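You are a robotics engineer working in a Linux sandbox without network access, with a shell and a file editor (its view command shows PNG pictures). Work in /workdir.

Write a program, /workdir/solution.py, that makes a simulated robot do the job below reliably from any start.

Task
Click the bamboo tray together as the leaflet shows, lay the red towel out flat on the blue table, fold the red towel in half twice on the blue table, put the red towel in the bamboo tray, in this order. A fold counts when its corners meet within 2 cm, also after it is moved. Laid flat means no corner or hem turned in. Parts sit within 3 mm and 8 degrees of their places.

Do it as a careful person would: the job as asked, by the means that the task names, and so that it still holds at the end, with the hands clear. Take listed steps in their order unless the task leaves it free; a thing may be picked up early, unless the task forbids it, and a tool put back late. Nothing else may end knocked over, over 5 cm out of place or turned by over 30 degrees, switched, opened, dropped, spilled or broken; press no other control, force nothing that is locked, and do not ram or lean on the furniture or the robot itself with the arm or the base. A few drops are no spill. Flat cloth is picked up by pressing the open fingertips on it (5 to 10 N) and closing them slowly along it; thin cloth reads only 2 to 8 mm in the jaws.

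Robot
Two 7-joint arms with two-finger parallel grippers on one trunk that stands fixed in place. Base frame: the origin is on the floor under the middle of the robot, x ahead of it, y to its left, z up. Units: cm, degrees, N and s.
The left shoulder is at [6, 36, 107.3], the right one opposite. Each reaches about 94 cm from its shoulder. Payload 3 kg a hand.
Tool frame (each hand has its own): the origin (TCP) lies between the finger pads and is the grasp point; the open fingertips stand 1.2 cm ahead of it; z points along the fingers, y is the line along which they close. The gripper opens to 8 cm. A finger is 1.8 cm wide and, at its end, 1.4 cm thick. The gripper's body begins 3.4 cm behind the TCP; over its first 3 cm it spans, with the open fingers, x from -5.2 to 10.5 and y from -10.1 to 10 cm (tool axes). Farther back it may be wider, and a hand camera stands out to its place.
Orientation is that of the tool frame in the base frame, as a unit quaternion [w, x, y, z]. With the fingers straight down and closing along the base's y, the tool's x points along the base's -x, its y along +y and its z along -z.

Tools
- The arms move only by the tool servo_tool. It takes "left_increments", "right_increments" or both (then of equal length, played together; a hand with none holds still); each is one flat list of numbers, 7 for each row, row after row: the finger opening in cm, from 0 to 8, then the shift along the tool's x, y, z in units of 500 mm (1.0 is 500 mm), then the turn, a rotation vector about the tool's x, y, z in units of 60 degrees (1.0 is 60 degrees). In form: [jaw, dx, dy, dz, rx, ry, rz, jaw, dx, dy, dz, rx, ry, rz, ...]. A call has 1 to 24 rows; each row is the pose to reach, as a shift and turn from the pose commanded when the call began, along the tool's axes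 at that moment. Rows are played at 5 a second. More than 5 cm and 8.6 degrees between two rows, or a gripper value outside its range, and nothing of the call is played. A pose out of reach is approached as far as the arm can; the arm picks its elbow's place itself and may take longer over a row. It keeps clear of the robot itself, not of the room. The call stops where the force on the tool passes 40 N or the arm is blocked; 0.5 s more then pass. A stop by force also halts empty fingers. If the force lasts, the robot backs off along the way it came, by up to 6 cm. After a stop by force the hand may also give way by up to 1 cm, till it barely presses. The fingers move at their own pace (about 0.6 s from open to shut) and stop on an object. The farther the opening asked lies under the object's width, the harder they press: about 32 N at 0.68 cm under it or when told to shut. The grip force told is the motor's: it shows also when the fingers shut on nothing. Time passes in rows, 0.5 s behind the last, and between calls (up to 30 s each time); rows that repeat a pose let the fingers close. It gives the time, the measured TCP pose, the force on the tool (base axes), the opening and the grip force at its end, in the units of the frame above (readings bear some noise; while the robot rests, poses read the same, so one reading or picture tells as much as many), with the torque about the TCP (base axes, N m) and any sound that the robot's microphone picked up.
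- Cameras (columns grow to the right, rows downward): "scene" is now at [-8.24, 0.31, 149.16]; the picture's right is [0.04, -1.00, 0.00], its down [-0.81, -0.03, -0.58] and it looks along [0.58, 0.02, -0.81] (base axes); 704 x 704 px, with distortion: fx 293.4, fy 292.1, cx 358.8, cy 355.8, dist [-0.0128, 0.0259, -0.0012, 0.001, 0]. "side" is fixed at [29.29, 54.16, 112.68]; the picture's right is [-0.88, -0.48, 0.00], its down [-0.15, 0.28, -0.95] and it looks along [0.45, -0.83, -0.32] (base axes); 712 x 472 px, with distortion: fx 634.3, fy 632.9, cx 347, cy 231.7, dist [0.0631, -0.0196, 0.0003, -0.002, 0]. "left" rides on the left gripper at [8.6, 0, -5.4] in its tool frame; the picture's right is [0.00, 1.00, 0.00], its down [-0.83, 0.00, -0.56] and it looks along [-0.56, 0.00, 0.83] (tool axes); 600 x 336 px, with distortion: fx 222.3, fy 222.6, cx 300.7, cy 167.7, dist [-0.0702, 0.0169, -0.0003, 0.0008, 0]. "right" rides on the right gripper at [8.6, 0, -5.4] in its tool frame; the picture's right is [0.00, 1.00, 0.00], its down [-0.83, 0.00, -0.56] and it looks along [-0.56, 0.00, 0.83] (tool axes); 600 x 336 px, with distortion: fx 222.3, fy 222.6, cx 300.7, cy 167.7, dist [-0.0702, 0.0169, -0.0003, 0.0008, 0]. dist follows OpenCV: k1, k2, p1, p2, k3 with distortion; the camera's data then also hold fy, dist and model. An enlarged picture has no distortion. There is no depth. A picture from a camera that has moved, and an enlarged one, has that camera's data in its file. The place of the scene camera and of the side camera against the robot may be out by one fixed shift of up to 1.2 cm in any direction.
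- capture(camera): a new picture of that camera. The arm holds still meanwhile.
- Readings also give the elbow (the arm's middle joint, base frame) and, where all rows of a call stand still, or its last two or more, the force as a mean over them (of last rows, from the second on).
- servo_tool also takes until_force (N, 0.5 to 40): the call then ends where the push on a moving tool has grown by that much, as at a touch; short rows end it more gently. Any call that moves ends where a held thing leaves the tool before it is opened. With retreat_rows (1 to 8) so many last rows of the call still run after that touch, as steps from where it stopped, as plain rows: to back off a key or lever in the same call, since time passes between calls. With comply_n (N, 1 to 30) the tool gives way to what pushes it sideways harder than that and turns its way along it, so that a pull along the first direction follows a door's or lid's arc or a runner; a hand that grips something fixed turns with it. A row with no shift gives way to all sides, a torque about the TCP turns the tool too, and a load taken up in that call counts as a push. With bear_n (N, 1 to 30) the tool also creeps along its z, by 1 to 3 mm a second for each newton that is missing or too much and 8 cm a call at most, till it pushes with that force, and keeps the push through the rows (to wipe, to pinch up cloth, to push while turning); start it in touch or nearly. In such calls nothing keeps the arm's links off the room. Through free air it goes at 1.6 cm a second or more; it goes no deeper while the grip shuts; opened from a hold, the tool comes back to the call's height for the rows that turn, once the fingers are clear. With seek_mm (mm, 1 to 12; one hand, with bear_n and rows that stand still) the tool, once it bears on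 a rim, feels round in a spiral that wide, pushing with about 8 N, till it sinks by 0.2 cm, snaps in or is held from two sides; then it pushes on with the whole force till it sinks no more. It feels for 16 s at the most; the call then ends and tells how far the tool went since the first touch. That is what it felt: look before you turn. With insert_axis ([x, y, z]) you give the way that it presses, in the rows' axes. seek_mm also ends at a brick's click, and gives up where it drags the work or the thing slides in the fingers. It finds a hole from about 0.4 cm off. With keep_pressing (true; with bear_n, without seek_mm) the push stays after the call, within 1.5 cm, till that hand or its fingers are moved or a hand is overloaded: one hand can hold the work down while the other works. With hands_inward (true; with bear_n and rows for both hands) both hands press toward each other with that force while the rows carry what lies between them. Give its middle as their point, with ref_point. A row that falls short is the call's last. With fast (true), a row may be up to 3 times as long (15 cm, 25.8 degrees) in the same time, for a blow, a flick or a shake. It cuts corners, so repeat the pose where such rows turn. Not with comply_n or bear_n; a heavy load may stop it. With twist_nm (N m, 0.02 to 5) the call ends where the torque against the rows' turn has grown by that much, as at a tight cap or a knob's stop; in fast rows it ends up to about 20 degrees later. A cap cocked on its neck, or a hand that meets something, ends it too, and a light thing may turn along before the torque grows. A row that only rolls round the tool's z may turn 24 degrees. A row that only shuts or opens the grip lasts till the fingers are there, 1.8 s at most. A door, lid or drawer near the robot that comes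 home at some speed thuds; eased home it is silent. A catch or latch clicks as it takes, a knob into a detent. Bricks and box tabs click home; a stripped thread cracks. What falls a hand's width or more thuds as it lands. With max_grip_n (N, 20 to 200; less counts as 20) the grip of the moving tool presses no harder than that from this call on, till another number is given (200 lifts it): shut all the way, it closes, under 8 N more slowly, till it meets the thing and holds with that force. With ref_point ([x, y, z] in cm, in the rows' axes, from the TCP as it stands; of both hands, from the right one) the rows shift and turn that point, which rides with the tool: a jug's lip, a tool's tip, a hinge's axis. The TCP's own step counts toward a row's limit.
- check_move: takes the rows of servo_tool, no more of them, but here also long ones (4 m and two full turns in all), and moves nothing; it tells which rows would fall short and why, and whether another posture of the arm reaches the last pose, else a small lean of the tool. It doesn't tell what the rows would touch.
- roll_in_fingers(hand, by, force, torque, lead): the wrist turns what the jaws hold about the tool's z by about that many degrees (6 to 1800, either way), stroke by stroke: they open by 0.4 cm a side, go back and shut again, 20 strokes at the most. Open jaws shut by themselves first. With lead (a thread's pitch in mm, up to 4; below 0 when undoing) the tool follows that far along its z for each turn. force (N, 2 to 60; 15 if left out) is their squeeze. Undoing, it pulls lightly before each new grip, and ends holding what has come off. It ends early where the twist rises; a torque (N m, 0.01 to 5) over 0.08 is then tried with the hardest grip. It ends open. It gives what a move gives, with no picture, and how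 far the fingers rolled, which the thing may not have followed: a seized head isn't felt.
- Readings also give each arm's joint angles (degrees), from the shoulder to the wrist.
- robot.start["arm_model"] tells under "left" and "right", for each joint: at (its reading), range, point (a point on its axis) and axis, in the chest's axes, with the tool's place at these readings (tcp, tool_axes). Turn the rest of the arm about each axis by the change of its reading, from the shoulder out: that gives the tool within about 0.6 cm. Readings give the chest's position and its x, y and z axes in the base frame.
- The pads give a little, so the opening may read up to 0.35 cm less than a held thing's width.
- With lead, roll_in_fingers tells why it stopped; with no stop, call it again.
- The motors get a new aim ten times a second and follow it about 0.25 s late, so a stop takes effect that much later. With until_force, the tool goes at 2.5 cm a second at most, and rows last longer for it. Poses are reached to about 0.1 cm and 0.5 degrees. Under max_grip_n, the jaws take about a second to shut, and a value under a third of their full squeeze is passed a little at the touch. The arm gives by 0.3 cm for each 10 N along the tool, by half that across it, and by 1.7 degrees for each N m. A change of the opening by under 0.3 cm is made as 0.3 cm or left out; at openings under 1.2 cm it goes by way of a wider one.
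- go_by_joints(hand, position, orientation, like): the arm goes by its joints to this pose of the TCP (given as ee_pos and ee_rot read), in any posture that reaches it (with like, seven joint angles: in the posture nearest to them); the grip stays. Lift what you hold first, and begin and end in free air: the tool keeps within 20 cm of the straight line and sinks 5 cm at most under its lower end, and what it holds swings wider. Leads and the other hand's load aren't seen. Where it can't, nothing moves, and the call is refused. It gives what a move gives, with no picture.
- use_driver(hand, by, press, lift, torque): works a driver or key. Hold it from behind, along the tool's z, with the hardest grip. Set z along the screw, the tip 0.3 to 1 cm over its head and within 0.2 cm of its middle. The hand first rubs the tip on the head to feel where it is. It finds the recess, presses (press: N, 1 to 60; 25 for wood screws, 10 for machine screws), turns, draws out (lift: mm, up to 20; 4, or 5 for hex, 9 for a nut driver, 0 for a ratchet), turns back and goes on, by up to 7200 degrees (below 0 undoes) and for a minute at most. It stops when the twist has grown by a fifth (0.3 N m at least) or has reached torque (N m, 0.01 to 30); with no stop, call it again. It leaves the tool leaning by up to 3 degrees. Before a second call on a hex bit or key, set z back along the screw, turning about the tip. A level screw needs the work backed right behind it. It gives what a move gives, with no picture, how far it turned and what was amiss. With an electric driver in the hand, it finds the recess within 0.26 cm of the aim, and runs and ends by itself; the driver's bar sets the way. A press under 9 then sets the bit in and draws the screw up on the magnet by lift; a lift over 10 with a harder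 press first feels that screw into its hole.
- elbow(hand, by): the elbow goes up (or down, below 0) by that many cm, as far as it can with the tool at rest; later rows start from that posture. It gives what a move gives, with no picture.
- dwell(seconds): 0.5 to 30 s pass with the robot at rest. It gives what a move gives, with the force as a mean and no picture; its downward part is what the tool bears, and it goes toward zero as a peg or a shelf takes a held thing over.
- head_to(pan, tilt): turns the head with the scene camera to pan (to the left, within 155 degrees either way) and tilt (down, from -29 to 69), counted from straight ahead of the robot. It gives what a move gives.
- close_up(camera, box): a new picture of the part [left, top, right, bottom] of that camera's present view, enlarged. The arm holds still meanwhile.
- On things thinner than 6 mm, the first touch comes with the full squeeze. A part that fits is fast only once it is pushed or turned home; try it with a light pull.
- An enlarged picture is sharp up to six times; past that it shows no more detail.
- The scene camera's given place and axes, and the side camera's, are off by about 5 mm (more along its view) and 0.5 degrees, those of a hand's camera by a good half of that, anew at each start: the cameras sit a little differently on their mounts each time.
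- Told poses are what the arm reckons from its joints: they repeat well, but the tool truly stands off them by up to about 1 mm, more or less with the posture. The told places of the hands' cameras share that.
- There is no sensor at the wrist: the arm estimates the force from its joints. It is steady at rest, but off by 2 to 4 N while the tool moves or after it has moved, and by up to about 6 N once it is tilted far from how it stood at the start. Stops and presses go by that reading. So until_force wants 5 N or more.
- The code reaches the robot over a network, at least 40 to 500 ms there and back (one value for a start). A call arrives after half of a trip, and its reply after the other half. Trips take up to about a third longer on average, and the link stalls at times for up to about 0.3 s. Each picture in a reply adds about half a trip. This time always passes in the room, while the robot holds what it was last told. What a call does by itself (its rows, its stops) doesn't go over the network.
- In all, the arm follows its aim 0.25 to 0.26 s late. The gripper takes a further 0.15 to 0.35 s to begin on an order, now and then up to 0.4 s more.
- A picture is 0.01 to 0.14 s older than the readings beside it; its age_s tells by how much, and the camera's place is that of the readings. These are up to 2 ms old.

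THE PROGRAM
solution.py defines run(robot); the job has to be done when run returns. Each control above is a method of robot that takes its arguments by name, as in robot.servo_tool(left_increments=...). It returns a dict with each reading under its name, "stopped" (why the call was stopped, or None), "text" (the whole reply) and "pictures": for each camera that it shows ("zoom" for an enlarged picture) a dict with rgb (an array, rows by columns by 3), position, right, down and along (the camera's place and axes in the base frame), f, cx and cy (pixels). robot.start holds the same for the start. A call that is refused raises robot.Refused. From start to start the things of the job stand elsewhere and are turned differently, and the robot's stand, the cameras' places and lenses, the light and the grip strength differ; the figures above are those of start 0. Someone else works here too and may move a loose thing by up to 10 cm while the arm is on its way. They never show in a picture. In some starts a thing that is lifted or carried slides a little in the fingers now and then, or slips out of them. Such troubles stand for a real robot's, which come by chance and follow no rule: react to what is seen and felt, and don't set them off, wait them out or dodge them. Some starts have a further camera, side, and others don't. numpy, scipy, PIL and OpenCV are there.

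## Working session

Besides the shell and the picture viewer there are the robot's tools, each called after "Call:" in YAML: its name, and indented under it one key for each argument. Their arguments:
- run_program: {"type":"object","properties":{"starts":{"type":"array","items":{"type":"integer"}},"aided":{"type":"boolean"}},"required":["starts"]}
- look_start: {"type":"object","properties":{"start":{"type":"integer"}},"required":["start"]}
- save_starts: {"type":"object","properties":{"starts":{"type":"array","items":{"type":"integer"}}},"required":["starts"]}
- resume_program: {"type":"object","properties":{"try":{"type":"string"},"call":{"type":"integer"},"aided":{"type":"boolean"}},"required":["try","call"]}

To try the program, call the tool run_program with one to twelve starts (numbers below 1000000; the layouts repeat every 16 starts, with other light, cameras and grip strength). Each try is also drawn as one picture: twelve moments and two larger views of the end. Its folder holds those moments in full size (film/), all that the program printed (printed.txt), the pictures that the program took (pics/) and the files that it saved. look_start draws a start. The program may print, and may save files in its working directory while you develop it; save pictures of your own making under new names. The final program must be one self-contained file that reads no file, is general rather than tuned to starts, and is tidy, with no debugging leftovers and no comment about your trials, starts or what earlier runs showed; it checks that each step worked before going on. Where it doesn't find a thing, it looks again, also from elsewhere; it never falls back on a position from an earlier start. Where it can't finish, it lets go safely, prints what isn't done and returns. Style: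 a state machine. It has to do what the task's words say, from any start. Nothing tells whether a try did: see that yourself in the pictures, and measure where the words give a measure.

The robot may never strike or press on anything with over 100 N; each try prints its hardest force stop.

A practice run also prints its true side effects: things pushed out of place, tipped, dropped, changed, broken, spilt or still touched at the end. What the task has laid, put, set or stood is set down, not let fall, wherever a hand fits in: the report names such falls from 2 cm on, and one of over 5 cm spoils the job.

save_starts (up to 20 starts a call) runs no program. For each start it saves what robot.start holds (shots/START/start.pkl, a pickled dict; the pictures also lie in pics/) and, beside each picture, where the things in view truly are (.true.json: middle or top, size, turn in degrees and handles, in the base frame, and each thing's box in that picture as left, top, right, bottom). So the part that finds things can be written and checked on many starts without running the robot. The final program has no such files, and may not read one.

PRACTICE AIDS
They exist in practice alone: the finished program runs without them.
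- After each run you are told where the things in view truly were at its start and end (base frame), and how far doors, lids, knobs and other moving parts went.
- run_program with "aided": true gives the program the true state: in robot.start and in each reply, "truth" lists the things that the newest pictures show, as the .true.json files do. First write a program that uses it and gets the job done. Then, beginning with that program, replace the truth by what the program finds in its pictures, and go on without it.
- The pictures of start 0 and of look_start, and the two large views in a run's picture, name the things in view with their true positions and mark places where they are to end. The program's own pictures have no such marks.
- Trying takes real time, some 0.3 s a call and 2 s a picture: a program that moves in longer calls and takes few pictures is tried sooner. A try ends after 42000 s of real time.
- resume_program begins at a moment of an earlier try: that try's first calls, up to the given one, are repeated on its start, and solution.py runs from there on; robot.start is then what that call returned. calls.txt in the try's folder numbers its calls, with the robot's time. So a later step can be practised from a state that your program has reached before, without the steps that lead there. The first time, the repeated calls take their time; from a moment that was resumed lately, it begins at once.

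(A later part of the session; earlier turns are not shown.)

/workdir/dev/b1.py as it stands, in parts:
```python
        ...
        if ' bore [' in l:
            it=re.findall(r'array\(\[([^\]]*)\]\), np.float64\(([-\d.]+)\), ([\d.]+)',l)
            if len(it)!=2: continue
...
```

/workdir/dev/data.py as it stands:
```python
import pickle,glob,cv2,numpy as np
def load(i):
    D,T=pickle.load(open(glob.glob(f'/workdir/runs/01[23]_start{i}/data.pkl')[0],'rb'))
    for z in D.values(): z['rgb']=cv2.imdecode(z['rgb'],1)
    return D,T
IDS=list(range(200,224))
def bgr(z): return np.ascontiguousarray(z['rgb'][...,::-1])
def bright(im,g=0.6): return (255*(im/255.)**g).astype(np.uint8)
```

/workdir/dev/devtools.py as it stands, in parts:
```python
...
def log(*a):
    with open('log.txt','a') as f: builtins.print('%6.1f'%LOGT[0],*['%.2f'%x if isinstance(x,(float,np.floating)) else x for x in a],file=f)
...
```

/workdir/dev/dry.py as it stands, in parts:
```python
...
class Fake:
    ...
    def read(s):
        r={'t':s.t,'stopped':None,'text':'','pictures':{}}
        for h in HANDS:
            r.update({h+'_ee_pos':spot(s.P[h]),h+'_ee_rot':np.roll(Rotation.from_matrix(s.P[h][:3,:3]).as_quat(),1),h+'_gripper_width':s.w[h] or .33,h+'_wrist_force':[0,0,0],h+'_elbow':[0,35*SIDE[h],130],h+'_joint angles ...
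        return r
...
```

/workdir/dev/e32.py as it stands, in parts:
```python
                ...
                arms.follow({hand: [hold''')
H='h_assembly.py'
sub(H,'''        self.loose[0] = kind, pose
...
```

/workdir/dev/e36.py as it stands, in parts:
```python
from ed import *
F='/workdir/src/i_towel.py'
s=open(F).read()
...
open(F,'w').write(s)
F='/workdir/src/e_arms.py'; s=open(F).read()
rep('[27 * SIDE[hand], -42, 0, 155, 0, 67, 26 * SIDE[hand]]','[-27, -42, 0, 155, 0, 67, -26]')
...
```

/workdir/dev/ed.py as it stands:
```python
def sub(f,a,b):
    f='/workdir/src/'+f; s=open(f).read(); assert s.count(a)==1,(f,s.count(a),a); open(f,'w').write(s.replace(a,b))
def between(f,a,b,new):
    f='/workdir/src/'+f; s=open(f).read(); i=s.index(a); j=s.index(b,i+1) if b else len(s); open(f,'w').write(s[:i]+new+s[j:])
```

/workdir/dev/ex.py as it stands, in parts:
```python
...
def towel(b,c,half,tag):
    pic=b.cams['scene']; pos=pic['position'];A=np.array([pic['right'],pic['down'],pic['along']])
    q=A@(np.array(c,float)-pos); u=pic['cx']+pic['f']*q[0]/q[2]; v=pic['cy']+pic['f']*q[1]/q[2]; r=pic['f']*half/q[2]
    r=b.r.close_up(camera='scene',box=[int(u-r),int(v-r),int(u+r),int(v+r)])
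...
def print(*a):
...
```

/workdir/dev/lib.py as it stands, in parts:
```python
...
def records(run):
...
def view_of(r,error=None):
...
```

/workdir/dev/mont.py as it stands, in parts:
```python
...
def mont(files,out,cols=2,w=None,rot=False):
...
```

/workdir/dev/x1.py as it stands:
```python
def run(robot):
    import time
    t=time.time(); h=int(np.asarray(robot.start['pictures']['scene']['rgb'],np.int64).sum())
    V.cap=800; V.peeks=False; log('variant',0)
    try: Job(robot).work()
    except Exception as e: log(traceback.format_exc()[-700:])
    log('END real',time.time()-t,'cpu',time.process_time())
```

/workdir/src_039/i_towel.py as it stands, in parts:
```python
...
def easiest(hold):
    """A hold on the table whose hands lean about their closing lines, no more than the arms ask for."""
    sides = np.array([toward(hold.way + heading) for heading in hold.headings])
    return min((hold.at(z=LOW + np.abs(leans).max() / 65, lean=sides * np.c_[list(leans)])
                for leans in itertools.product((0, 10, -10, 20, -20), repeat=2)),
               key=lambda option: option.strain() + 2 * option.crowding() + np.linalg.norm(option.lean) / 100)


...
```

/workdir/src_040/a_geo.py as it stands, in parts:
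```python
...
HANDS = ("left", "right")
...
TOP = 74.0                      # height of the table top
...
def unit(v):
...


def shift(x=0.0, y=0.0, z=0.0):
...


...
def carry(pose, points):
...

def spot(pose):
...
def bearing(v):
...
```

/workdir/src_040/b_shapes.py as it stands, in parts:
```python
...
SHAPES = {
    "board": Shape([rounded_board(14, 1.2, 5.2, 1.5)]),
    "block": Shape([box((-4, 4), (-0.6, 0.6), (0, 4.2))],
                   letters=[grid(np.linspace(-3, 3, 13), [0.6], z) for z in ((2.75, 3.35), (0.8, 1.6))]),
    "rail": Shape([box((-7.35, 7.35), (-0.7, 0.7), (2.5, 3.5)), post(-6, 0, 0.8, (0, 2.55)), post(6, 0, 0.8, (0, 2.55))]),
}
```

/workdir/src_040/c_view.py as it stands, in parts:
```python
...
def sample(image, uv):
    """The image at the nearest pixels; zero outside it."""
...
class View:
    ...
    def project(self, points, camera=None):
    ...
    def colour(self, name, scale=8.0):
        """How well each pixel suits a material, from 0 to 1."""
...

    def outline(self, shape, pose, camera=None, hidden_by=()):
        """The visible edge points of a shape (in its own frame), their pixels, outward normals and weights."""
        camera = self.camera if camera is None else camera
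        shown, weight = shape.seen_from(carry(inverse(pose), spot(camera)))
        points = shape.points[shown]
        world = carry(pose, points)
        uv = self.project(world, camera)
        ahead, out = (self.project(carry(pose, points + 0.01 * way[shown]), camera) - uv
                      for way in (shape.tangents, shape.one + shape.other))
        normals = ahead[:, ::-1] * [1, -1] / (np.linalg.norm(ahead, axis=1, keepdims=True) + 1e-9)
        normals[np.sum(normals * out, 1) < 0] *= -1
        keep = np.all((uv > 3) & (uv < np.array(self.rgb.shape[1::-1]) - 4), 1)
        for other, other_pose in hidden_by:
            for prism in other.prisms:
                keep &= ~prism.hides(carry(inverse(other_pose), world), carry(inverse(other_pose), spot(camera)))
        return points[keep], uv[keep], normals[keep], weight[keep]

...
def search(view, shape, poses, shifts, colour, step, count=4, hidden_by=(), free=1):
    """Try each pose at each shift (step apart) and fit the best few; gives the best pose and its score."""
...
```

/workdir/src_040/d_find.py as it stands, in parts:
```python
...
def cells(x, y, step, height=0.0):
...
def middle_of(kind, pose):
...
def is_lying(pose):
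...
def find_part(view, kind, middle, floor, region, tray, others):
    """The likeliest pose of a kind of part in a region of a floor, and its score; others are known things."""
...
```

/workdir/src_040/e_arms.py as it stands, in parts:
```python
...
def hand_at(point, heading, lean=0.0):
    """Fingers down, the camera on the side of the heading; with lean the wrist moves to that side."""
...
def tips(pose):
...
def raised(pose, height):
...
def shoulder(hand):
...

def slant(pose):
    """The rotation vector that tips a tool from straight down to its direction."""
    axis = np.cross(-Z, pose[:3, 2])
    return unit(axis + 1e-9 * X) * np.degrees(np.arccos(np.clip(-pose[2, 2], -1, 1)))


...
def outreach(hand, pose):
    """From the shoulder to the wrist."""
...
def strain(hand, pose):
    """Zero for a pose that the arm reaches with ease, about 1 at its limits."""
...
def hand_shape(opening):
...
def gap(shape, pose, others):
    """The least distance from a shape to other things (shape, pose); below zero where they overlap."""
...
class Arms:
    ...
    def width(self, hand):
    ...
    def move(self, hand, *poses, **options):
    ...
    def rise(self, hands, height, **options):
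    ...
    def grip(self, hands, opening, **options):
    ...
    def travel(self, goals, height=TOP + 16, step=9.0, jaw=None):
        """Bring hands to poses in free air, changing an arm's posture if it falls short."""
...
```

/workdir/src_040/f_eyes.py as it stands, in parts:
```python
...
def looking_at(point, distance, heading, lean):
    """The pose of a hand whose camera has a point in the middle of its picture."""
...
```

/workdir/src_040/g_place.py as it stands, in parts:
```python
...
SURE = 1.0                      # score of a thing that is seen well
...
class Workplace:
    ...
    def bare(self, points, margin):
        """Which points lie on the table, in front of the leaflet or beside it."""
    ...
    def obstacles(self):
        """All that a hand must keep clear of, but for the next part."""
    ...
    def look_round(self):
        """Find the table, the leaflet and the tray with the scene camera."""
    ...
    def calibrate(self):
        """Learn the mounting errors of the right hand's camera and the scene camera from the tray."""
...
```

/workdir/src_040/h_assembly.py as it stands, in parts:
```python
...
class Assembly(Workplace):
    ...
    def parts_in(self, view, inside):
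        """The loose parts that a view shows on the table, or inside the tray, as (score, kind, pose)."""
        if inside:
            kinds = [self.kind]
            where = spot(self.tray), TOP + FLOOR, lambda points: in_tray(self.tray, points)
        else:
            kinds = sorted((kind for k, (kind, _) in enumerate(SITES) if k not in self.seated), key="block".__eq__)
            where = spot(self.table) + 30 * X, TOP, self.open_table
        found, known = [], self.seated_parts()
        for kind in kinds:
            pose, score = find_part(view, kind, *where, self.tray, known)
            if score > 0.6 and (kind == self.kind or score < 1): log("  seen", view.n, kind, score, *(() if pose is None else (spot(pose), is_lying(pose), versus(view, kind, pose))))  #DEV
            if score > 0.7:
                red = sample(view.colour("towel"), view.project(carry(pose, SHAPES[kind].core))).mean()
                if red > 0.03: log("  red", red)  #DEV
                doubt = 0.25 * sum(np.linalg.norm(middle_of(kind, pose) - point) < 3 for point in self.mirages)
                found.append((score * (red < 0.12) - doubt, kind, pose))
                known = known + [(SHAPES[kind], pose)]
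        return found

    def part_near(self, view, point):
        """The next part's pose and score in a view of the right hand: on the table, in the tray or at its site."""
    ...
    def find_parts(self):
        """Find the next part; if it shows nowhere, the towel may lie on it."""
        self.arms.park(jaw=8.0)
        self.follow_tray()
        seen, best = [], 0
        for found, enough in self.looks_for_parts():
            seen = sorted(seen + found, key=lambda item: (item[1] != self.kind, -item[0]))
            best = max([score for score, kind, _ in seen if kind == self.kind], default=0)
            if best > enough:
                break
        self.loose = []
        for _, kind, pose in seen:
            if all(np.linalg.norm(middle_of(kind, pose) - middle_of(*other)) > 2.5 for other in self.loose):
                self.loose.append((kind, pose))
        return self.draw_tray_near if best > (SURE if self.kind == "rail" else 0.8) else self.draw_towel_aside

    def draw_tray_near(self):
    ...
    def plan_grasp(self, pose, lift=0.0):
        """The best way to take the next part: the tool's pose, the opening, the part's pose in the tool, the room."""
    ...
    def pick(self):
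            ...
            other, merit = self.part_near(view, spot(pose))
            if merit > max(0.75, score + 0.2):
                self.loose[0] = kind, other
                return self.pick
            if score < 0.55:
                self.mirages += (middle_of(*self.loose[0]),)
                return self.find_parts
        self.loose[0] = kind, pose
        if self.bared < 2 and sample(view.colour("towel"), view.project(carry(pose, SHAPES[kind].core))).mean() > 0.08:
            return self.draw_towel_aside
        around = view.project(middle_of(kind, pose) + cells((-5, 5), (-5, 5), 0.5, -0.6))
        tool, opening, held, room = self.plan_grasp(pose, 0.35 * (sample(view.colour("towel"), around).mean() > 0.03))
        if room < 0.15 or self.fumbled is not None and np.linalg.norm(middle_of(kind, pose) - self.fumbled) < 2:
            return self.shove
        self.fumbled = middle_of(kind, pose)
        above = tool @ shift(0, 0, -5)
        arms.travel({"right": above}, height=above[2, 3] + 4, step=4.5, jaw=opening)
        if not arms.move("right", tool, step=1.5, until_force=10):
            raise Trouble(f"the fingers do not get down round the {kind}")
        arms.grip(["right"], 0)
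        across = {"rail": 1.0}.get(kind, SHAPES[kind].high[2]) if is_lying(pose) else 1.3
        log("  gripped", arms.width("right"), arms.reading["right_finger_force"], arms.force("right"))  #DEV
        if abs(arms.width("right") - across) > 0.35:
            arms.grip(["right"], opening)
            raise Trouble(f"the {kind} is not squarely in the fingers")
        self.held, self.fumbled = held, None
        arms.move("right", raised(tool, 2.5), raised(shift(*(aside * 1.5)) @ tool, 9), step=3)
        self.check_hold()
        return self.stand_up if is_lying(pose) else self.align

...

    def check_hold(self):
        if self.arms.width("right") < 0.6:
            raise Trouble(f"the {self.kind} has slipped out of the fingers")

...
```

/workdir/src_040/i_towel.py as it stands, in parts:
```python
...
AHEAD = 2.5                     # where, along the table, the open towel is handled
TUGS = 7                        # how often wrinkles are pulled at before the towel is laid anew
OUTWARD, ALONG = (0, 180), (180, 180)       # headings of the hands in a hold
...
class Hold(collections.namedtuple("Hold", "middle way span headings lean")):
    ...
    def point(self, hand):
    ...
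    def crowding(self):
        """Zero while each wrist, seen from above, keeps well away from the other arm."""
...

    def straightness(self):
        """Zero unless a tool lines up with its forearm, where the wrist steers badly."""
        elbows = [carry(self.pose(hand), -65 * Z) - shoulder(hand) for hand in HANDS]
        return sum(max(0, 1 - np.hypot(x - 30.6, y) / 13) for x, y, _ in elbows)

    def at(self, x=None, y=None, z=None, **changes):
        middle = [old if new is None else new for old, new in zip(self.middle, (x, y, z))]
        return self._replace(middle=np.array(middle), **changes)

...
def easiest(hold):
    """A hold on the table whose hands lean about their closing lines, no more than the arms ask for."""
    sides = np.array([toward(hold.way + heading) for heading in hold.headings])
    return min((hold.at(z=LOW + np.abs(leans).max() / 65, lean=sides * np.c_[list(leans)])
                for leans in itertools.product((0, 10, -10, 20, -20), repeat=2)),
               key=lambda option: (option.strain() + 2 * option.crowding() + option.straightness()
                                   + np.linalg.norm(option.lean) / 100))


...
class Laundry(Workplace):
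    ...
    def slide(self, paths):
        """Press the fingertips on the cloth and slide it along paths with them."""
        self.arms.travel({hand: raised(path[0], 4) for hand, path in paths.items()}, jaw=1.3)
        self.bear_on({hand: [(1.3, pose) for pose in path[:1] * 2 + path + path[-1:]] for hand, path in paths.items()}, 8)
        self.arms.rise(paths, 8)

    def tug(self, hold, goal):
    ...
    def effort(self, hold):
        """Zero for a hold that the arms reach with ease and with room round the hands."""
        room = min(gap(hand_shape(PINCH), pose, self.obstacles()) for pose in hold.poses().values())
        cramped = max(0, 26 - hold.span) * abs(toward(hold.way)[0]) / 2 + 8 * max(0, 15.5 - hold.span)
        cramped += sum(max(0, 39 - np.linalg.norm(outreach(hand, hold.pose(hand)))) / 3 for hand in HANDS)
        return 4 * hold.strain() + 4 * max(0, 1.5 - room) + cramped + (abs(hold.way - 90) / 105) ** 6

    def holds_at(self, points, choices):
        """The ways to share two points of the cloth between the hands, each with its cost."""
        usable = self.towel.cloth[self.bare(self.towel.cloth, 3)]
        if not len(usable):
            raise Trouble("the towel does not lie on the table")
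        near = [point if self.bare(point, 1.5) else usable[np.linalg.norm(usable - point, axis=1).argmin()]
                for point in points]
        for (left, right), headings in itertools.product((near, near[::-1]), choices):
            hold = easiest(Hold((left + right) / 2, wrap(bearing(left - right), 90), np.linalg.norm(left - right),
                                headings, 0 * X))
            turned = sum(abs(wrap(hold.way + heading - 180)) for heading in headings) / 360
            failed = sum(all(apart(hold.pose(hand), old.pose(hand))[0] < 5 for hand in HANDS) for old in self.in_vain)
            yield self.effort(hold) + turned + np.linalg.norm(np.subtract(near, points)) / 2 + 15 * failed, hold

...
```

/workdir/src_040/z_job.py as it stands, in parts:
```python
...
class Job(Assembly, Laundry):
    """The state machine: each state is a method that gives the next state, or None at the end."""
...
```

View /workdir/dev/m.png

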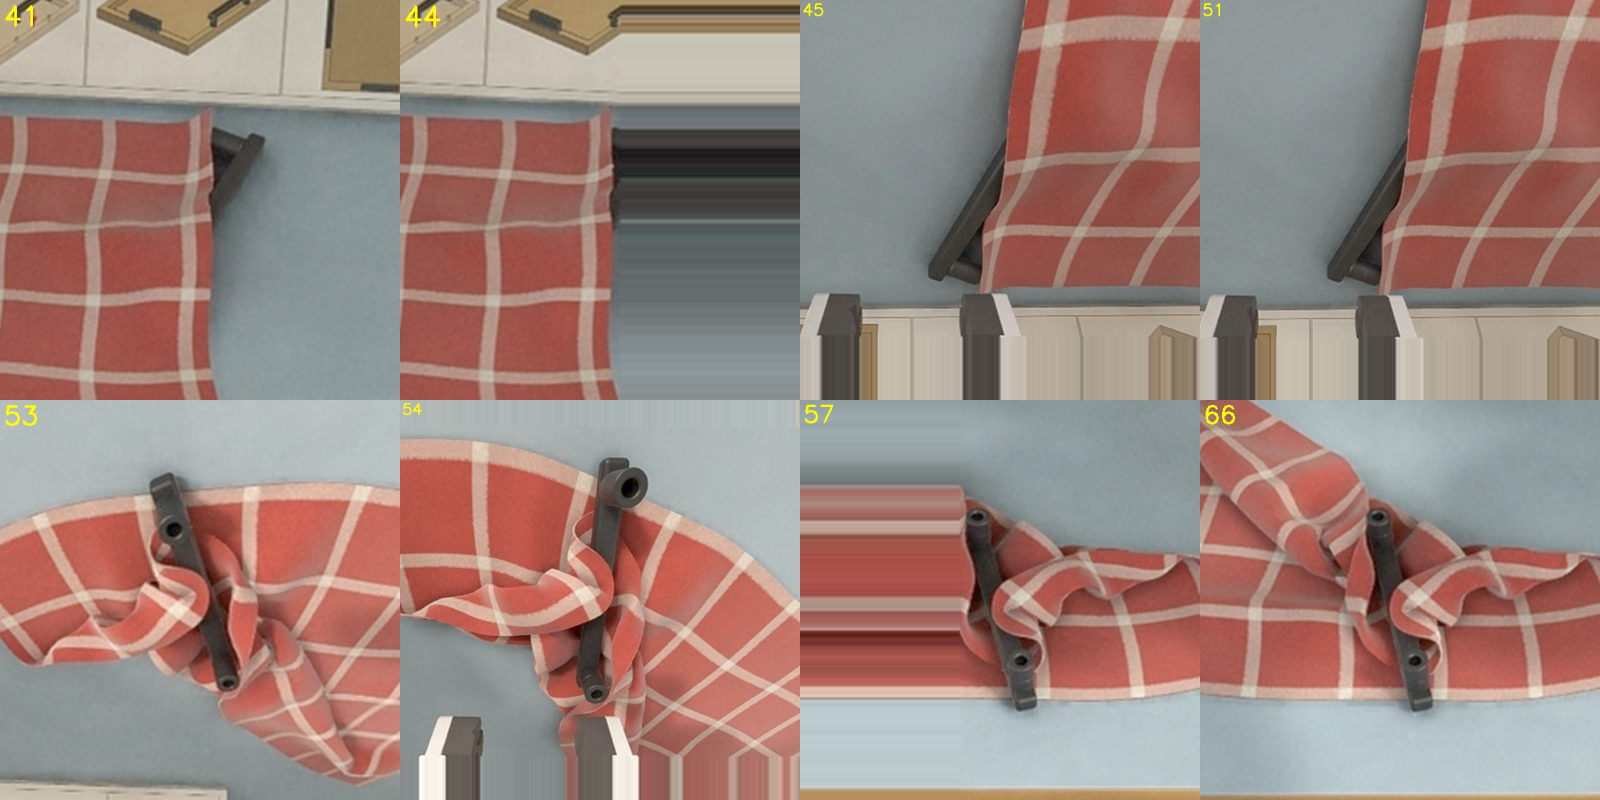

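```bash
cd /workdir && cat > dev/b4.py <<'E'
import re,glob,numpy as np
out=[]
for f in sorted(glob.glob('/workdir/runs/03[3-9]_*/log.txt')+glob.glob('/workdir/runs/040_*/log.txt')):
    L=open(f).read().split('\n'); seat=0
    for i,l in enumerate(L):
        m=re.match(r'\s*[\d.]+ == (\w+) (\d)',l)
        if m: st,seat=m.group(1),int(m.group(2))
        m=re.search(r'close (\d+) ([\d.]+) .*err \[(.*?)\] yaw ([-\d.]+) tilt (\d+)/([\d.]+)',l)
        if m:
            e=np.array([float(x) for x in m.group(3).split()]); good=np.abs(e).max()<0.7 and abs(float(m.group(4)))<4
            if float(m.group(2))<1.0 or not good: out.append((['board','block','rail','rail'][seat],float(m.group(2)),good,f.split('/')[3],m.group(1),m.group(5),m.group(6)))
        if 'slipped out of it' in l and seat<4:
            nx=[x for x in L[i+1:i+7] if ' near ' in x or ' seen ' in x][:1]
            prev=[x for x in L[:i] if '==' in x][-1].split()[2]
            print(f.split('/')[3],seat,prev,re.sub(r'array|np\.\w+|[()]','',nx[0])[:130] if nx else '')
for o in sorted(out): print(*o)
E
python3 dev/b4.py
```

```text
033_start311 1 align  112.5   near 21 1.92, [ 62.37, -48.11,  75.2 ], , 'err [-0.21 -0.   -0.25] yaw -0.7 tilt 90/90.0'
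033_start311 1 stand_up  132.5   near 24 1.9, [ 61.61, -41.37,  75.2 ], , 'err [-0.16 -0.   -0.16] yaw -0.4 tilt 90/90.0'
035_start324 3 pick  218.9   near 29 1.42, [46.75,  1.53, 75.  ], , 'err [ 0.09  0.06 -0.21] yaw -0.6 tilt 94/94.0'
035_start324 3 pick  241.9   near 32 1.41, [46.54,  1.06, 75.  ], , 'err [ 0.08  0.06 -0.24] yaw -0.7 tilt 94/94.0'
035_start331 1 align  132.8   near 22 1.37, [ 62.84, -19.69,  74.6 ], , 'err [ 0.08  0.09 -0.  ] yaw 0.1 tilt 0/0.0'
035_start335 2 pick 
035_start345 2 pick  239.5   near 35 1.53, [52.02, -5.86, 74.  ], , 'err [ 0.21 -0.09  0.05] yaw 0.0 tilt 0/0.0' 0.4, [ 65.48, -18.56,  75.6 ], , 'err
035_start345 3 stand_up  304.4   near 44 1.06, [64.72, 17.79, 75.  ], , 'err [ 1.22 -0.74 -0.13] yaw -0.2 tilt 127/94.0'
035_start345 3 stand_up  359.4   near 51 1.4, [58.18,  8.79, 75.  ], , 'err [ 0.06  0.07 -0.11] yaw -0.1 tilt 94/94.0'
038_start352 3 align  293.8   near 38 1.1, [ 68.66, -42.71,  74.6 ], , 'err [0.01 0.12 0.05] yaw 0.6 tilt 0/0.0'
038_start355 1 align  144.9   near 24 0.55, [ 84.39, -40.17,  74.  ], , 'err [15.16  0.55 -0.6 ] yaw -77.3 tilt 0/0.0' 1.93, [ 69.29, -41.58,  74.6 ], 
038_start358 3 stand_up  271.3   near 36 1.24, [68.07,  1.92, 75.  ], , 'err [ 0.03  0.06 -0.2 ] yaw 0.0 tilt 94/94.0'
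038_start359 1 align  117.2   near 21 1.94, [ 57.01, -41.77,  75.2 ], , 'err [-0.17 -0.    0.04] yaw 0.7 tilt 90/90.0'
038_start362 0 pick   58.3   near 11 1.46, [72.62, -9.13, 74.  ], , 'err [-0.14 -0.1   0.  ] yaw -0.2 tilt 0/0.0'
038_start362 2 stand_up  178.0   near 26 1.0, [57.09, -7.32, 75.  ], , 'err [-0.14 -0.85  1.04] yaw -81.1 tilt 87/94.0'
039_start369 1 pick  104.0   near 17 1.44, [ 56.44, -13.35,  74.  ], , 'err [ 0.04 -0.14  0.  ] yaw 0.9 tilt 0/0.0' 0.42, [ 56.96, -26.6 ,  74.6 ], , 
039_start375 2 stand_up  144.0   near 23 1.34, [58.3 , -4.56, 75.  ], , 'err [-0.    0.07 -0.04] yaw -0.2 tilt 94/94.0'
039_start377 3 stand_up  239.3   near 36 1.31, [52.57, -8.68, 75.  ], , 'err [0.01 0.08 0.01] yaw 0.0 tilt 94/94.0'
039_start381 1 align  136.2   near 19 1.88, [ 68.41, -32.49,  75.2 ], , 'err [ 0.16 -0.   -0.02] yaw 0.0 tilt 90/90.0'
039_start381 3 stand_up  311.3   near 34 1.27, [54.76, 10.72, 75.  ], , 'err [0.12 0.08 0.01] yaw -0.1 tilt 94/94.0'
040_start384 1 recover  152.8   near 21 1.4, [ 52.88, -46.35,  74.6 ], , 'err [ 0.04 -1.12 -0.9 ] yaw -16.1 tilt 14/0.0' 0.57, [ 51.77, -45.93,  74.6 ], 
040_start384 1 pick  176.8   near 24 1.67, [ 53.83, -44.94,  74.6 ], , 'err [ 0.23 -2.15 -1.8 ] yaw 0.9 tilt 0/0.0' 0.42, [ 52.41, -46.11,  74.6 ], , 
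040_start384 3 stand_up  409.7   near 53 1.0, [58.45,  0.41, 74.  ], , 'err [ 1.3   0.08 -0.75] yaw 0.5 tilt 174/0.0'
040_start393 1 align  146.8   near 25 1.79, [ 53.24, -26.93,  74.6 ], , 'err [ 0.06 -0.05 -0.  ] yaw -0.0 tilt 0/0.0'
040_start394 3 stand_up  293.2   near 34 1.38, [ 53.7 , -14.81,  75.  ], , 'err [ 0.16  0.06 -0.17] yaw 0.8 tilt 94/94.0'
040_start399 1 pick  128.4   near 19 1.52, [ 62.56, -29.36,  74.6 ], , 'err [-0.16 -0.    0.06] yaw -0.2 tilt 90/90.0' 0.78, [ 64.47, -33.97,  74.6 ],
block 0.82 True 040_start386 15 1 0.0
block 0.87 False 033_start307 21 1 0.0
block 0.87 True 039_start376 15 0 0.0
block 0.91 True 035_start322 15 1 0.0
block 0.92 True 035_start331 20 0 0.0
block 0.93 True 035_start330 15 0 0.0
block 0.94 True 035_start351 17 0 0.0
block 0.95 True 033_start314 15 0 0.0
block 0.97 True 039_start383 17 0 0.0
block 0.97 True 040_start394 20 0 0.0
block 0.99 True 038_start359 19 0 0.0
block 1.25 False 040_start384 22 14 0.0
block 1.28 False 040_start384 25 0 0.0
rail 0.3 False 040_start387 32 94 94.0
rail 0.45 False 033_start307 36 0 94.0
rail 0.45 False 038_start355 45 0 94.0
rail 0.55 False 040_start384 45 94 94.0
rail 0.55 False 040_start384 51 94 94.0
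rail 0.61 False 040_start384 54 174 0.0
rail 0.64 False 035_start345 45 127 94.0
rail 0.66 True 039_start376 29 94 94.0
rail 0.67 False 038_start362 27 87 94.0
rail 0.75 False 033_start309 24 94 0.0
rail 0.8 True 040_start392 29 94 94.0
rail 0.86 True 035_start345 49 105 94.0
rail 0.91 False 038_start366 38 90 94.0
rail 0.95 True 033_start310 23 94 94.0
rail 0.97 True 035_start331 35 94 94.0
```

```bash
cd /workdir && for x in 039_start376:29 038_start362:27 033_start309:24 040_start392:29 035_start345:45 038_start366:38 040_start387:32; do d=${x%:*}; n=${x#*:}; echo "## $x"; grep -A7 "close $n " runs/$d/log.txt | grep -v -E "tray in view|effort|tray_near" | sed 's/array//g; s/np.float64//g' | cut -c1-150; done; cat > dev/b3.py <<'E'
from lib import *
ims=[]
for d,n in (('039_start376',29),('038_start362',27),('033_start309',24),('040_start392',29),('035_start345',45),('035_start345',49),('038_start366',38),('040_start387',32)):
    v=view_of(records('/workdir/runs/'+d)[n]); im=bright(v.rgb[...,::-1],.7).copy(); cv2.putText(im,d[-3:]+':%d'%n,(4,38),0,1.3,(0,255,255),3); ims.append(im)
mont(ims,'/workdir/dev/m.png',4,450)
E
cd dev; python3 b3.py
```

```text
## 039_start376:29
 238.5   close 29 0.66 [ 0.03 -0.01 -0.  ] err [-0.02  0.07 -0.13] yaw 0.1 tilt 94/94.0
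 238.5   near 29 ((0.63), ([ 63.15, -17.96,  75.  ]), np.True_, 'err [ 0.01  0.03 -0.68] yaw -5.2 tilt 94/94.0')
 238.5 == draw_towel_aside 3 0
 242.4   towel 30 1.03 [48.63 34.93 49.84 35.24] [4.88 1.19 0.81 2.62] 0.84
 242.4    seen [ 37.4   29.25  48.9  -18.    82.9  -10.    71.4   38.5 ] true [48.7, -18.4, 74.1, 82.7, -10.2, 74.1, 71.3, 38.5, 74.1, 36.9, 30.1, 74.
 249.1     down [((0.17), (3.2))] 
 252.9     bore [(([60.47, 45.91, 74.16]), (6.5), 1.31)]
 254.1 == find_parts 3 0
## 038_start362:27
 183.2   close 27 0.67 [ 0.16 -0.04 -0.31] err [ 0.12 -0.9   0.42] yaw -76.7 tilt 87/94.0
 183.2   near 27 ((0.59), ([56.55, -7.63, 75.  ]), np.True_, 'err [-0.21 -0.9   0.42] yaw -76.6 tilt 87/94.0')
 183.2   grasp 1.57 room 0.60 3.60 [60.04 -8.66 75.35] [0. 0. 0.] 81.49
 190.9   gripped 1.21 30.80 [-1.9 -0.9  3. ]
 192.5 == stand_up 2 0
 203.6      ! {} [] [('left', ([1.12, 1.14]))] [('left', [57.08, 3.35, 90.32], [17, 29, 0, 129, 121, 79, 109])]
 203.6 TROUBLE the left hand does not reach the part
 203.6 == recover 2 0
## 033_start309:24
 176.8   close 24 0.75 [ 1.54 -1.18  2.11] err [-0.27  0.72  0.95] yaw 2.8 tilt 94/0.0
 176.8   near 24 ((1.36), ([ 46.26, -15.53,  75.  ]), np.True_, 'err [-0.08  0.07 -0.1 ] yaw 0.1 tilt 94/94.0') ((1.02), ([ 51.39, -23.44,  74.6 ]), n
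 176.8 == pick 2 0
 176.8   grasp 0.00 room 2.25 3.60 [ 44.99 -12.83  75.35] [0. 0. 0.] -5.58
 182.5   close 25 1.36 [ 0.01 -0.   -0.  ] err [-0.07  0.07 -0.12] yaw 0.2 tilt 94/94.0
 182.5   grasp 0.00 room 2.25 3.60 [ 44.98 -12.84  75.35] [0. 0. 0.] -5.56
 189.8   gripped 1.15 31.80 [-1.5  0.6  0.7]
 191.5 == stand_up 2 0
## 040_start392:29
 193.7   close 29 0.80 [-0.03 -0.01  0.04] err [-0.02  0.06 -0.2 ] yaw -0.6 tilt 94/94.0
 193.7   near 29 ((0.78), ([ 62.92, -17.37,  75.  ]), np.True_, 'err [-0.02  0.06 -0.18] yaw -0.3 tilt 94/94.0')
 193.7 == draw_towel_aside 3 0
 197.1   towel 30 1.03 [49.36 34.93 49.84 35.05] [2.44 1.88 1.69 2.94] 0.76
 197.1    seen [ 37.39  30.    48.89 -18.    82.89 -10.    71.39  38.5 ] true [48.7, -18.4, 74.1, 82.7, -10.1, 74.1, 71.3, 38.5, 74.1, 36.8, 30.2, 74.
 203.6     down [((0.18), (4.5))] 
 207.2     bore [(([60.42, 45.93, 74.21]), (7.0), 1.27)]
 208.1 == find_parts 3 0
## 035_start345:45
 309.1   close 45 0.64 [-0.05 -0.   -0.03] err [ 1.18 -0.74 -0.17] yaw 0.2 tilt 127/94.0
 309.1   near 45 ((0.69), ([64.  , 18.08, 75.  ]), np.True_, 'err [ 0.51 -0.76 -0.46] yaw -0.2 tilt 127/94.0')
 309.1 == draw_towel_aside 3 0
 314.8      ! joints [] [] [('left', [35.05, 50.02, 107.99], [-12, -43, -13, 155, -9, 68, -17]), ('right', [35.01, -50.04, 108.0], [-26, -42, 0, 156, 
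 314.8   towel 46 0.24 [19.85 19.01 13.7  21.36] [ 5.12  6.38 17.31  4.25] 0.94
 314.8    seen [57.52 35.75 55.52 16.   74.52 16.5  78.02 29.75] true [54.6, 35.2, 76.2, 56.1, 15.4, 74.1, 75.2, 17.6, 74.5, 75.1, 31.8, 74.1] 80.20 0
 321.1     down [((0.42), (8.4))] 
 324.8     bore [(([65.38, 44.92, 74.47]), (2.8), 1.33)]
## 038_start366:38
 296.3   close 38 0.91 [-0.29  0.04 -0.39] err [-0.05 -0.76 -0.43] yaw 87.9 tilt 90/94.0
 296.3   near 38 ((0.92), ([ 68.82, -34.99,  75.6 ]), np.True_, 'err [-0.05 -0.76 -0.43] yaw 87.6 tilt 90/94.0')
 296.3   grasp 0.04 room 1.66 3.60 [ 65.84 -34.81  75.95] [0. 0. 0.] 85.80
 303.4   gripped 1.19 33.80 [-0.5 -0.1 -0.2]
 305.0 == stand_up 3 0
 318.0      ! {} [] [('left', ([0.99, 0.62]))] [('left', [59.71, 1.09, 90.27], [-18, 41, 40, 120, 109, 57, -76])]
 318.0 TROUBLE the left hand does not reach the part
 318.0 == recover 3 0
## 040_start387:32
 215.1   close 32 0.30 [-0.84  0.1   0.02] err [-7.45 -0.17 -3.47] yaw 6.0 tilt 94/94.0
 215.1   near 32 ((0.51), ([ 80.57, -16.2 ,  75.  ]), np.True_, 'err [-17.86   0.95  12.44] yaw 87.8 tilt 94/94.0')
 215.1 == find_parts 3 0
 219.2   seen 34 rail 0.70 [ 54.52 -25.14  74.  ] False err [ 11.12 -25.79  -2.45] yaw -0.3 tilt 0/0.0
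 219.2   seen 36 rail 0.65 [ 54.59 -25.34  74.  ] False err [ 12.12 -25.1   -2.45] yaw -2.8 tilt 0/0.0
 219.2   seen 37 rail 1.04 [77.36 -3.92 75.  ] True err [-6.57 -0.27 -4.89] yaw 6.3 tilt 94/94.0
 219.2 == draw_towel_aside 3 0
```

View /workdir/dev/m.png

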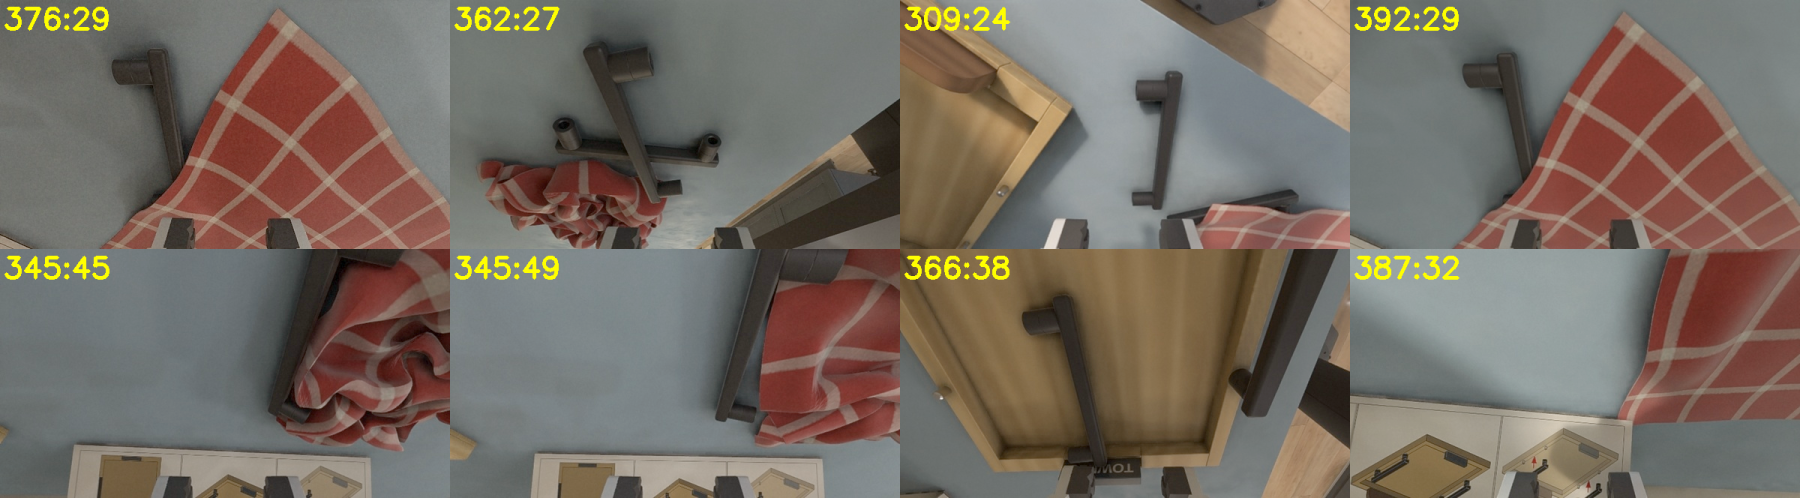

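```bash
cd /workdir && awk '/== find_parts 2/{p=1} /== clear_table/{p=0} p' runs/038_start362/log.txt | grep -v -E "tray in view|effort|tray_near|  low|held|eased|pressed|joints" | sed 's/array//g; s/np.float64//g' | cut -c1-150 | head -70
```

```text
 146.4 == find_parts 2 0
 149.3   seen 23 rail 1.35 [ 54.14 -19.17  75.  ] True err [0.01 0.08 0.04] yaw -0.7 tilt 94/94.0
 149.3   seen 23 rail 1.35 [58.55 -7.39 75.  ] True err [-0.08  0.06 -0.26] yaw -0.1 tilt 94/94.0
 149.3 == pick 2 0
 149.3   grasp 0.02 room 2.25 3.60 [ 52.85 -21.86  75.35] [ 0. -0.  0.] -42.49
 157.3   close 24 1.33 [ 0.11 -0.01  0.01] err [ 0.11  0.07 -0.04] yaw -0.9 tilt 94/94.0
 157.3   grasp 0.02 room 2.25 3.60 [ 52.97 -21.83  75.35] [ 0. -0.  0.] -42.70
 163.8   gripped 1.13 30.90 [-2.2  0.   0.6]
 165.3 == stand_up 2 0
 170.0 == recover 2 0
 170.0 == find_again 2 0
 178.0   near 26 ((1.0), ([57.09, -7.32, 75.  ]), np.True_, 'err [-0.14 -0.85  1.04] yaw -81.1 tilt 87/94.0')
 178.0 == pick 2 0
 178.0   grasp 2.68 room 0.28 3.60 [60.57 -8.93 75.66] [19.41  4.82  0.  ] 77.56
 183.2   close 27 0.67 [ 0.16 -0.04 -0.31] err [ 0.12 -0.9   0.42] yaw -76.7 tilt 87/94.0
 183.2   near 27 ((0.59), ([56.55, -7.63, 75.  ]), np.True_, 'err [-0.21 -0.9   0.42] yaw -76.6 tilt 87/94.0')
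 183.2   grasp 1.57 room 0.60 3.60 [60.04 -8.66 75.35] [0. 0. 0.] 81.49
 190.9   gripped 1.21 30.80 [-1.9 -0.9  3. ]
 192.5 == stand_up 2 0
 203.6      ! {} [] [('left', ([1.12, 1.14]))] [('left', [57.08, 3.35, 90.32], [17, 29, 0, 129, 121, 79, 109])]
 203.6 TROUBLE the left hand does not reach the part
 203.6 == recover 2 0
 206.2      ! {} [] [('left', ([1.09, 0.91]))] [('left', [53.92, 13.86, 90.45], [11, 24, -7, 138, 110, 87, 108])]
 218.0 == find_again 2 0
 219.7      ! {'fast': True} ['left hand out of reach, approached as far as the arm can: row 3 (row 3: joint 7 at its end (1 is at the should'] [('lef
 224.9      ! {} ['left hand out of reach, approached as far as the arm can: row 11 (row 11: joint 5, 7 at its end (1 is at the s'] [('left', ([21.39,
 246.9   near 29 ((1.15), ([ 58.87, -45.  ,  75.6 ]), np.True_, 'err [-0.2   0.08  0.01] yaw -1.0 tilt 94/94.0')
 246.9 == pick 2 0
 246.9   grasp 0.04 room 1.85 3.60 [ 61.81 -45.52  75.95] [0. 0. 0.] 89.68
 251.8   close 30 1.20 [ 0.04 -0.01 -0.02] err [-0.14  0.07 -0.07] yaw -0.7 tilt 94/94.0
 251.8   grasp 0.04 room 1.85 3.60 [ 61.74 -45.44  75.95] [0. 0. 0.] 89.95
 258.3   gripped 1.13 31.40 [-2.1 -0.2  1.2]
 259.8 == stand_up 2 0
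 273.7   left holds 1.42 [-0.2  1.8  1.8] [-2.  -0.2  1.3]
 281.1   right holds 1.33 [-0.4  2.4  1.5] [-1.7  1.4  3.3]
 284.9 == align 2 0
 293.9 == insert 2 0
 306.2      ! {'bear_n': 22} ['heard: snap'] [] 
 309.4      ! {} [] [('right', ([1.12, 0.57]))] [('right', [72.83, -49.5, 86.33], [-10, 38, -1, 96, 2, 47, -94])]
 310.7   seated 33 err [ 0.26 -0.08  0.05] yaw -0.3 tilt 0/0.0 err [ 0.17 -0.16 -0.07] yaw -0.3 tilt 0/0.0
 310.7 == find_parts 3 0
 313.7   seen 35 rail 1.36 [58.56 -7.38 75.  ] True err [-0.09  0.06 -0.25] yaw -0.0 tilt 94/94.0
 313.7 == pick 3 0
 313.7   grasp 0.01 room 4.75 3.60 [58.3  -4.4  75.35] [0. 0. 0.] -26.19
 320.3   close 36 1.25 [-0.01  0.    0.01] err [-0.1   0.06 -0.22] yaw -0.2 tilt 94/94.0
 320.3   grasp 0.01 room 4.75 3.60 [58.31 -4.37 75.35] [0. 0. 0.] -26.39
 326.5   gripped 1.13 31.00 [-1.8  0.8  1.3]
 328.1 == stand_up 3 0
 343.6   left holds 1.42 [-1.8  0.7  1.2] [-2.5 -0.9 -0.3]
 350.8   right holds 1.40 [0.1 2.5 0.6] [-2.2 -1.5  2.5]
 354.7 == align 3 0
 363.6 == insert 3 0
 374.4      ! {'bear_n': 22} ['heard: snap'] [] 
 378.8   seated 39 err [ 0.1  -0.04  0.05] yaw -0.5 tilt 0/0.0 err [ 0.11  0.03 -0.07] yaw -0.5 tilt 0/0.0
```

```bash
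cd /workdir/dev && python3 - <<'E'
from ed import *
f='h_assembly.py'
sub(f,'''                doubt = 0.25 * sum(np.linalg.norm(middle_of(kind, pose) - point) < 3 for point in self.mirages)
                found.append((score * (red < 0.12) - doubt, kind, pose))
''','''                doubt = 0.25 * sum(np.linalg.norm(middle_of(kind, pose) - point) < 3 for point in self.mirages)
                doubt += 1 - view.shows(view.project(carry(pose, SHAPES[kind].points))).mean()
                found.append((score * (red < 0.12 + 0.08 * self.bared) - doubt, kind, pose))
''')
sub(f,'''        return self.draw_tray_near if best > (SURE if self.kind == "rail" else 0.8) else self.draw_towel_aside
''','''        needed = SURE if self.kind == "rail" and self.bared < 2 else 0.8
        return self.draw_tray_near if best > needed else self.draw_towel_aside
''')
between(f,'''        if self.bared < 2 and sample(view.colour("towel")''','''        if room < 0.15''','''        on_it, around = (sample(view.colour("towel"), view.project(points)).mean() for points in
                         (carry(pose, SHAPES[kind].core), middle_of(kind, pose) + cells((-5, 5), (-5, 5), 0.5, -0.6)))
        if self.bared < 2 and (on_it > 0.08 or around > 0.1 and score < 0.8):
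            return self.draw_towel_aside
        tool, opening, held, room = self.plan_grasp(pose, 0.35 * (around > 0.03))
''')
sub(f,'''        if abs(arms.width("right") - across) > 0.35:
            arms.grip(["right"], opening)
''','''        width = arms.width("right")
        if abs(width - across) > 0.35:
            arms.grip(["right"], opening)
            if kind == "rail" and width < 0.6 and not is_lying(pose):
                return self.topple
''')
sub(f,'''    def check_hold(self):
''','''    def topple(self):
        """A rail that seems to stand but has no bar on top rests on its back: take a foot and roll it onto its side."""
        arms, pose, others, hand = self.arms, self.loose[0][1], self.obstacles(), hand_shape(7)
        upright, rolled = min(([pose @ hand_at((along, 0, 2.9), heading, lean) for lean in (0, -45)]
                               for along in (-6, 6) for heading in (90, 270)),
                              key=lambda tools: sum(strain("right", tool) + 3 * max(0, 1 - gap(hand, tool, others)) for tool in tools))
        arms.travel({"right": raised(upright, 5)}, height=TOP + 12, step=4.5, jaw=7.0)
        if arms.move("right", upright, step=1.5, until_force=10):
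            arms.grip(["right"], 0)
            log("  foot", arms.width("right"))  #DEV
            if arms.width("right") > 1:
                arms.move("right", rolled, until_force=14)
            arms.grip(["right"], 5.0)
        self.fumbled = None
        arms.rise(["right"], 10)
        return self.find_again

    def check_hold(self):
''')
f='c_view.py'
sub(f,'''        keep = np.all((uv > 3) & (uv < np.array(self.rgb.shape[1::-1]) - 4), 1)
''','''        keep = self.shows(uv)
''')
sub(f,'''    def outline(self, shape''','''    def shows(self, uv):
        """Which pixels lie within the picture."""
        return np.all((uv > 3) & (uv < np.array(self.rgb.shape[1::-1]) - 4), 1)

    def outline(self, shape''')
f='i_towel.py'
between(f,'    def straightness(self):','    def at(self, x=None','')
sub(f,'''               key=lambda option: (option.strain() + 2 * option.crowding() + option.straightness()
                                   + np.linalg.norm(option.lean) / 100))
''','''               key=lambda option: option.strain() + 2 * option.crowding() + np.linalg.norm(option.lean) / 100)
''')
sub(f,'''TUGS = 7  ''','''STIFF = 37.5                    # no nearer to its shoulder may a hand press on cloth: there the arm is stiff and bounces
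TUGS = 7  ''')
sub(f,'''        """Press the fingertips on the cloth and slide it along paths with them."""
''','''        """Press the fingertips on the cloth and slide it along paths with them."""
        for hand, path in paths.items():
            out = min((beyond_shoulder(hand, tips(pose)) for pose in path), key=np.linalg.norm)
            paths[hand] = [shift(*max(0, STIFF - np.linalg.norm(out)) * unit(out)) @ pose for pose in path]
''')
sub(f,'''        cramped += sum(max(0, 39 - np.linalg.norm(outreach(hand, hold.pose(hand)))) / 3 for hand in HANDS)
''','''        cramped += sum(max(0, STIFF + 7 - np.linalg.norm(beyond_shoulder(hand, hold.point(hand)))) ** 2 / 16 for hand in HANDS)
''')
sub(f,'''        usable = self.towel.cloth[self.bare(self.towel.cloth, 3)]
''','''        def pressable(spots, margin):
            return self.bare(spots, margin) & np.all([np.linalg.norm(beyond_shoulder(hand, spots), axis=-1) > STIFF + margin + 1
                                                      for hand in HANDS], 0)

        usable = self.towel.cloth[pressable(self.towel.cloth, 3)]
''')
sub(f,'''point if self.bare(point, 1.5) else usable''','''point if pressable(point, 1.5) else usable''')
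sub('e_arms.py','''def slant(pose):''','''def beyond_shoulder(hand, points):
    """From the shoulder to points, seen from above."""
    return (points - shoulder(hand)) * [1, 1, 0]


def slant(pose):''')
E
grep -n "shoulder(" ../src/*.py | grep "1, 1, 0"
cat > x2.py <<'E'
def run(robot):
    job=Job(robot); arms=job.arms
    try:
        job.look_round(); job.calibrate()
        job.seated=[0,1]; job.seated_parts=lambda:[]
        job.find_parts(); kind,pose=job.loose[0]
        arms.travel({'right':looking_at(spot(pose),25,180,22)}); pose,_=job.part_near(job.eyes.hand('right'),spot(pose))
        opts=[]
        for along in (6,-6):
            p=carry(pose,np.array([along,0,1.0])); p[2]=TOP+1.75; head=bearing(-pose[:3,2])
            a=hand_at(p,head,18); b=hand_at(p+1.2*Z,head,-52)
            opts.append((strain('right',a)+strain('right',b)-min(2,gap(hand_shape(4),a,job.obstacles()))-min(2,gap(hand_shape(4),b,job.obstacles())),a,b))
        c,a,b=min(opts,key=lambda o:o[0]); log('flip cost',c)
        arms.travel({'right':raised(a,6)},jaw=3.2); arms.move('right',a,step=1,until_force=10); arms.grip(['right'],0); log('post',arms.width('right'))
        b=hand_at(spot(a)+1.2*Z,bearing(-pose[:3,2]),-52)
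        arms.move('right',raised(a,2.5),raised(b,1)); arms.move('right',b,step=.5,until_force=10); arms.grip(['right'],5); arms.rise(['right'],10)
        state=job.find_parts; n=0
        while state not in (job.stand_up,job.align) and n<14:
            log('==',state.__name__); n+=1
            try: state=state()
            except Trouble as t: log('TROUBLE',t); state=job.recover
            if state==job.draw_tray_near: 
                job.loose=sorted(job.loose,key=lambda it:np.linalg.norm(spot(it[1])-spot(pose))); state=job.pick
        log('reached',state.__name__)
    except Exception as e: log(traceback.format_exc()[-700:])
E
cat dry.py | head -30; python3 build.py x2.py
```

```text
../src/e_arms.py:32:    return (points - shoulder(hand)) * [1, 1, 0]
../src/e_arms.py:60:    way = unit((shoulder(hand) - point) * [1, 1, 0])
../src/h_assembly.py:151:        aside = tool[:3, 1] * np.sign(tool[:3, 1] @ (shoulder("right") - spot(tool))) * [1, 1, 0]
"""dry run of the towel states with an ideal robot and drawn outlines"""
import sys,os,subprocess
subprocess.run(['python3','/workdir/dev/build.py','x1.py']); os.chdir('/tmp')
exec(open('/workdir/solution.py').read())
QUIET=len(sys.argv)>1
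def log(*a):
    if not QUIET: print(*['%.2f'%x if isinstance(x,(float,np.floating)) else x for x in a])
def note(*a): pass
V.peeks=False
class Fake:
    class Refused(Exception): pass
    def __init__(s):
        s.P={h:hand_at((35,50*SIDE[h],108),180) for h in HANDS}; s.w={h:8 for h in HANDS}; s.t=0; s.start=s.read(); s.worst={}
    def read(s):
        r={'t':s.t,'stopped':None,'text':'','pictures':{}}
        for h in HANDS:
            r.update({h+'_ee_pos':spot(s.P[h]),h+'_ee_rot':np.roll(Rotation.from_matrix(s.P[h][:3,:3]).as_quat(),1),h+'_gripper_width':s.w[h] or .33,h+'_wrist_force':[0,0,0],h+'_elbow':[0,35*SIDE[h],130],h+'_joint angles':np.array([-27,-42,0,155,0,67,-26])})
        return r
    def servo_tool(s,**k):
        for h in HANDS:
            if h+'_increments' not in k: continue
            rows=np.reshape(k[h+'_increments'],(-1,7)); assert len(rows)<=24; P0=prev=s.P[h]
            for row in rows:
                P=P0@motion(row[1:]*np.repeat([50,60],3)); assert np.all(apart(prev,P)<np.array([5,8.6])*(3 if k.get('fast') else 1)),apart(prev,P); prev=P
                st=strain(h,P); low=carry(P,hand_shape(row[0]).prisms[0].corners)
                key=(STATE[0],h)
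                if st>s.worst.get(key,(.3,))[0]: s.worst[key]=(round(st,1),spot(P).round(),round(winding(h,P)))
                g=gap(HAND,P,[(TOPBOX,shift(job.front,0,TOP))]) if P[2,3]<TOP+10 else 9
                if g<.5: print('   BODY',STATE[0],h,round(g,1),spot(P))
            s.P[h]=P; s.w[h]=rows[-1,0]
```

```bash
cd /workdir/dev && cat > b5.py <<'E'
from lib import *
R=records('/workdir/runs/040_start384')
for n in (41,44):
    v=view_of(R[n]); tray=shift(60,-45,TOP)
    pose,score=find_part(v,'rail',np.array([75,-10,TOP]),TOP,lambda p:(np.linalg.norm(p-[76,-14,TOP],axis=-1)<12),tray,[])
    print(n,score,spot(pose),v.shows(v.project(carry(pose,SHAPES['rail'].points))).mean())
E
python3 b5.py; python3 dry.py q | tail -12; python3 build.py x2.py
```

```text
41 0.7552020897677942 [ 75.06 -17.04  75.  ] 1.0
44 1.2714368764571626 [ 74.95 -17.02  75.  ] 0.18461538461538463
== draw_to_edge 36
== lay_out 50
== smooth 83
== fold 95
   BODY fold left 0.3 [65.45 -9.24 76.06]
   BODY fold left 0.3 [ 65.45 -11.24  76.06]
   BODY fold left 0.3 [ 65.45 -11.24  76.06]
== draw_to_edge 122
== fold_again 134
== draw_to_edge 170
== stow 182
182 {('lay_out', 'left'): (np.float64(6.0), array([28., 25., 79.]), 63), ('lay_out', 'right'): (np.float64(3.7), array([ 28., -21.,  79.]), 55), ('judge_towel', 'left'): (np.float64(0.5), array([30., 26., 96.]), 67), ('fold_again', 'left'): (np.float64(0.7), array([28., 11., 87.]), 42)}
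```

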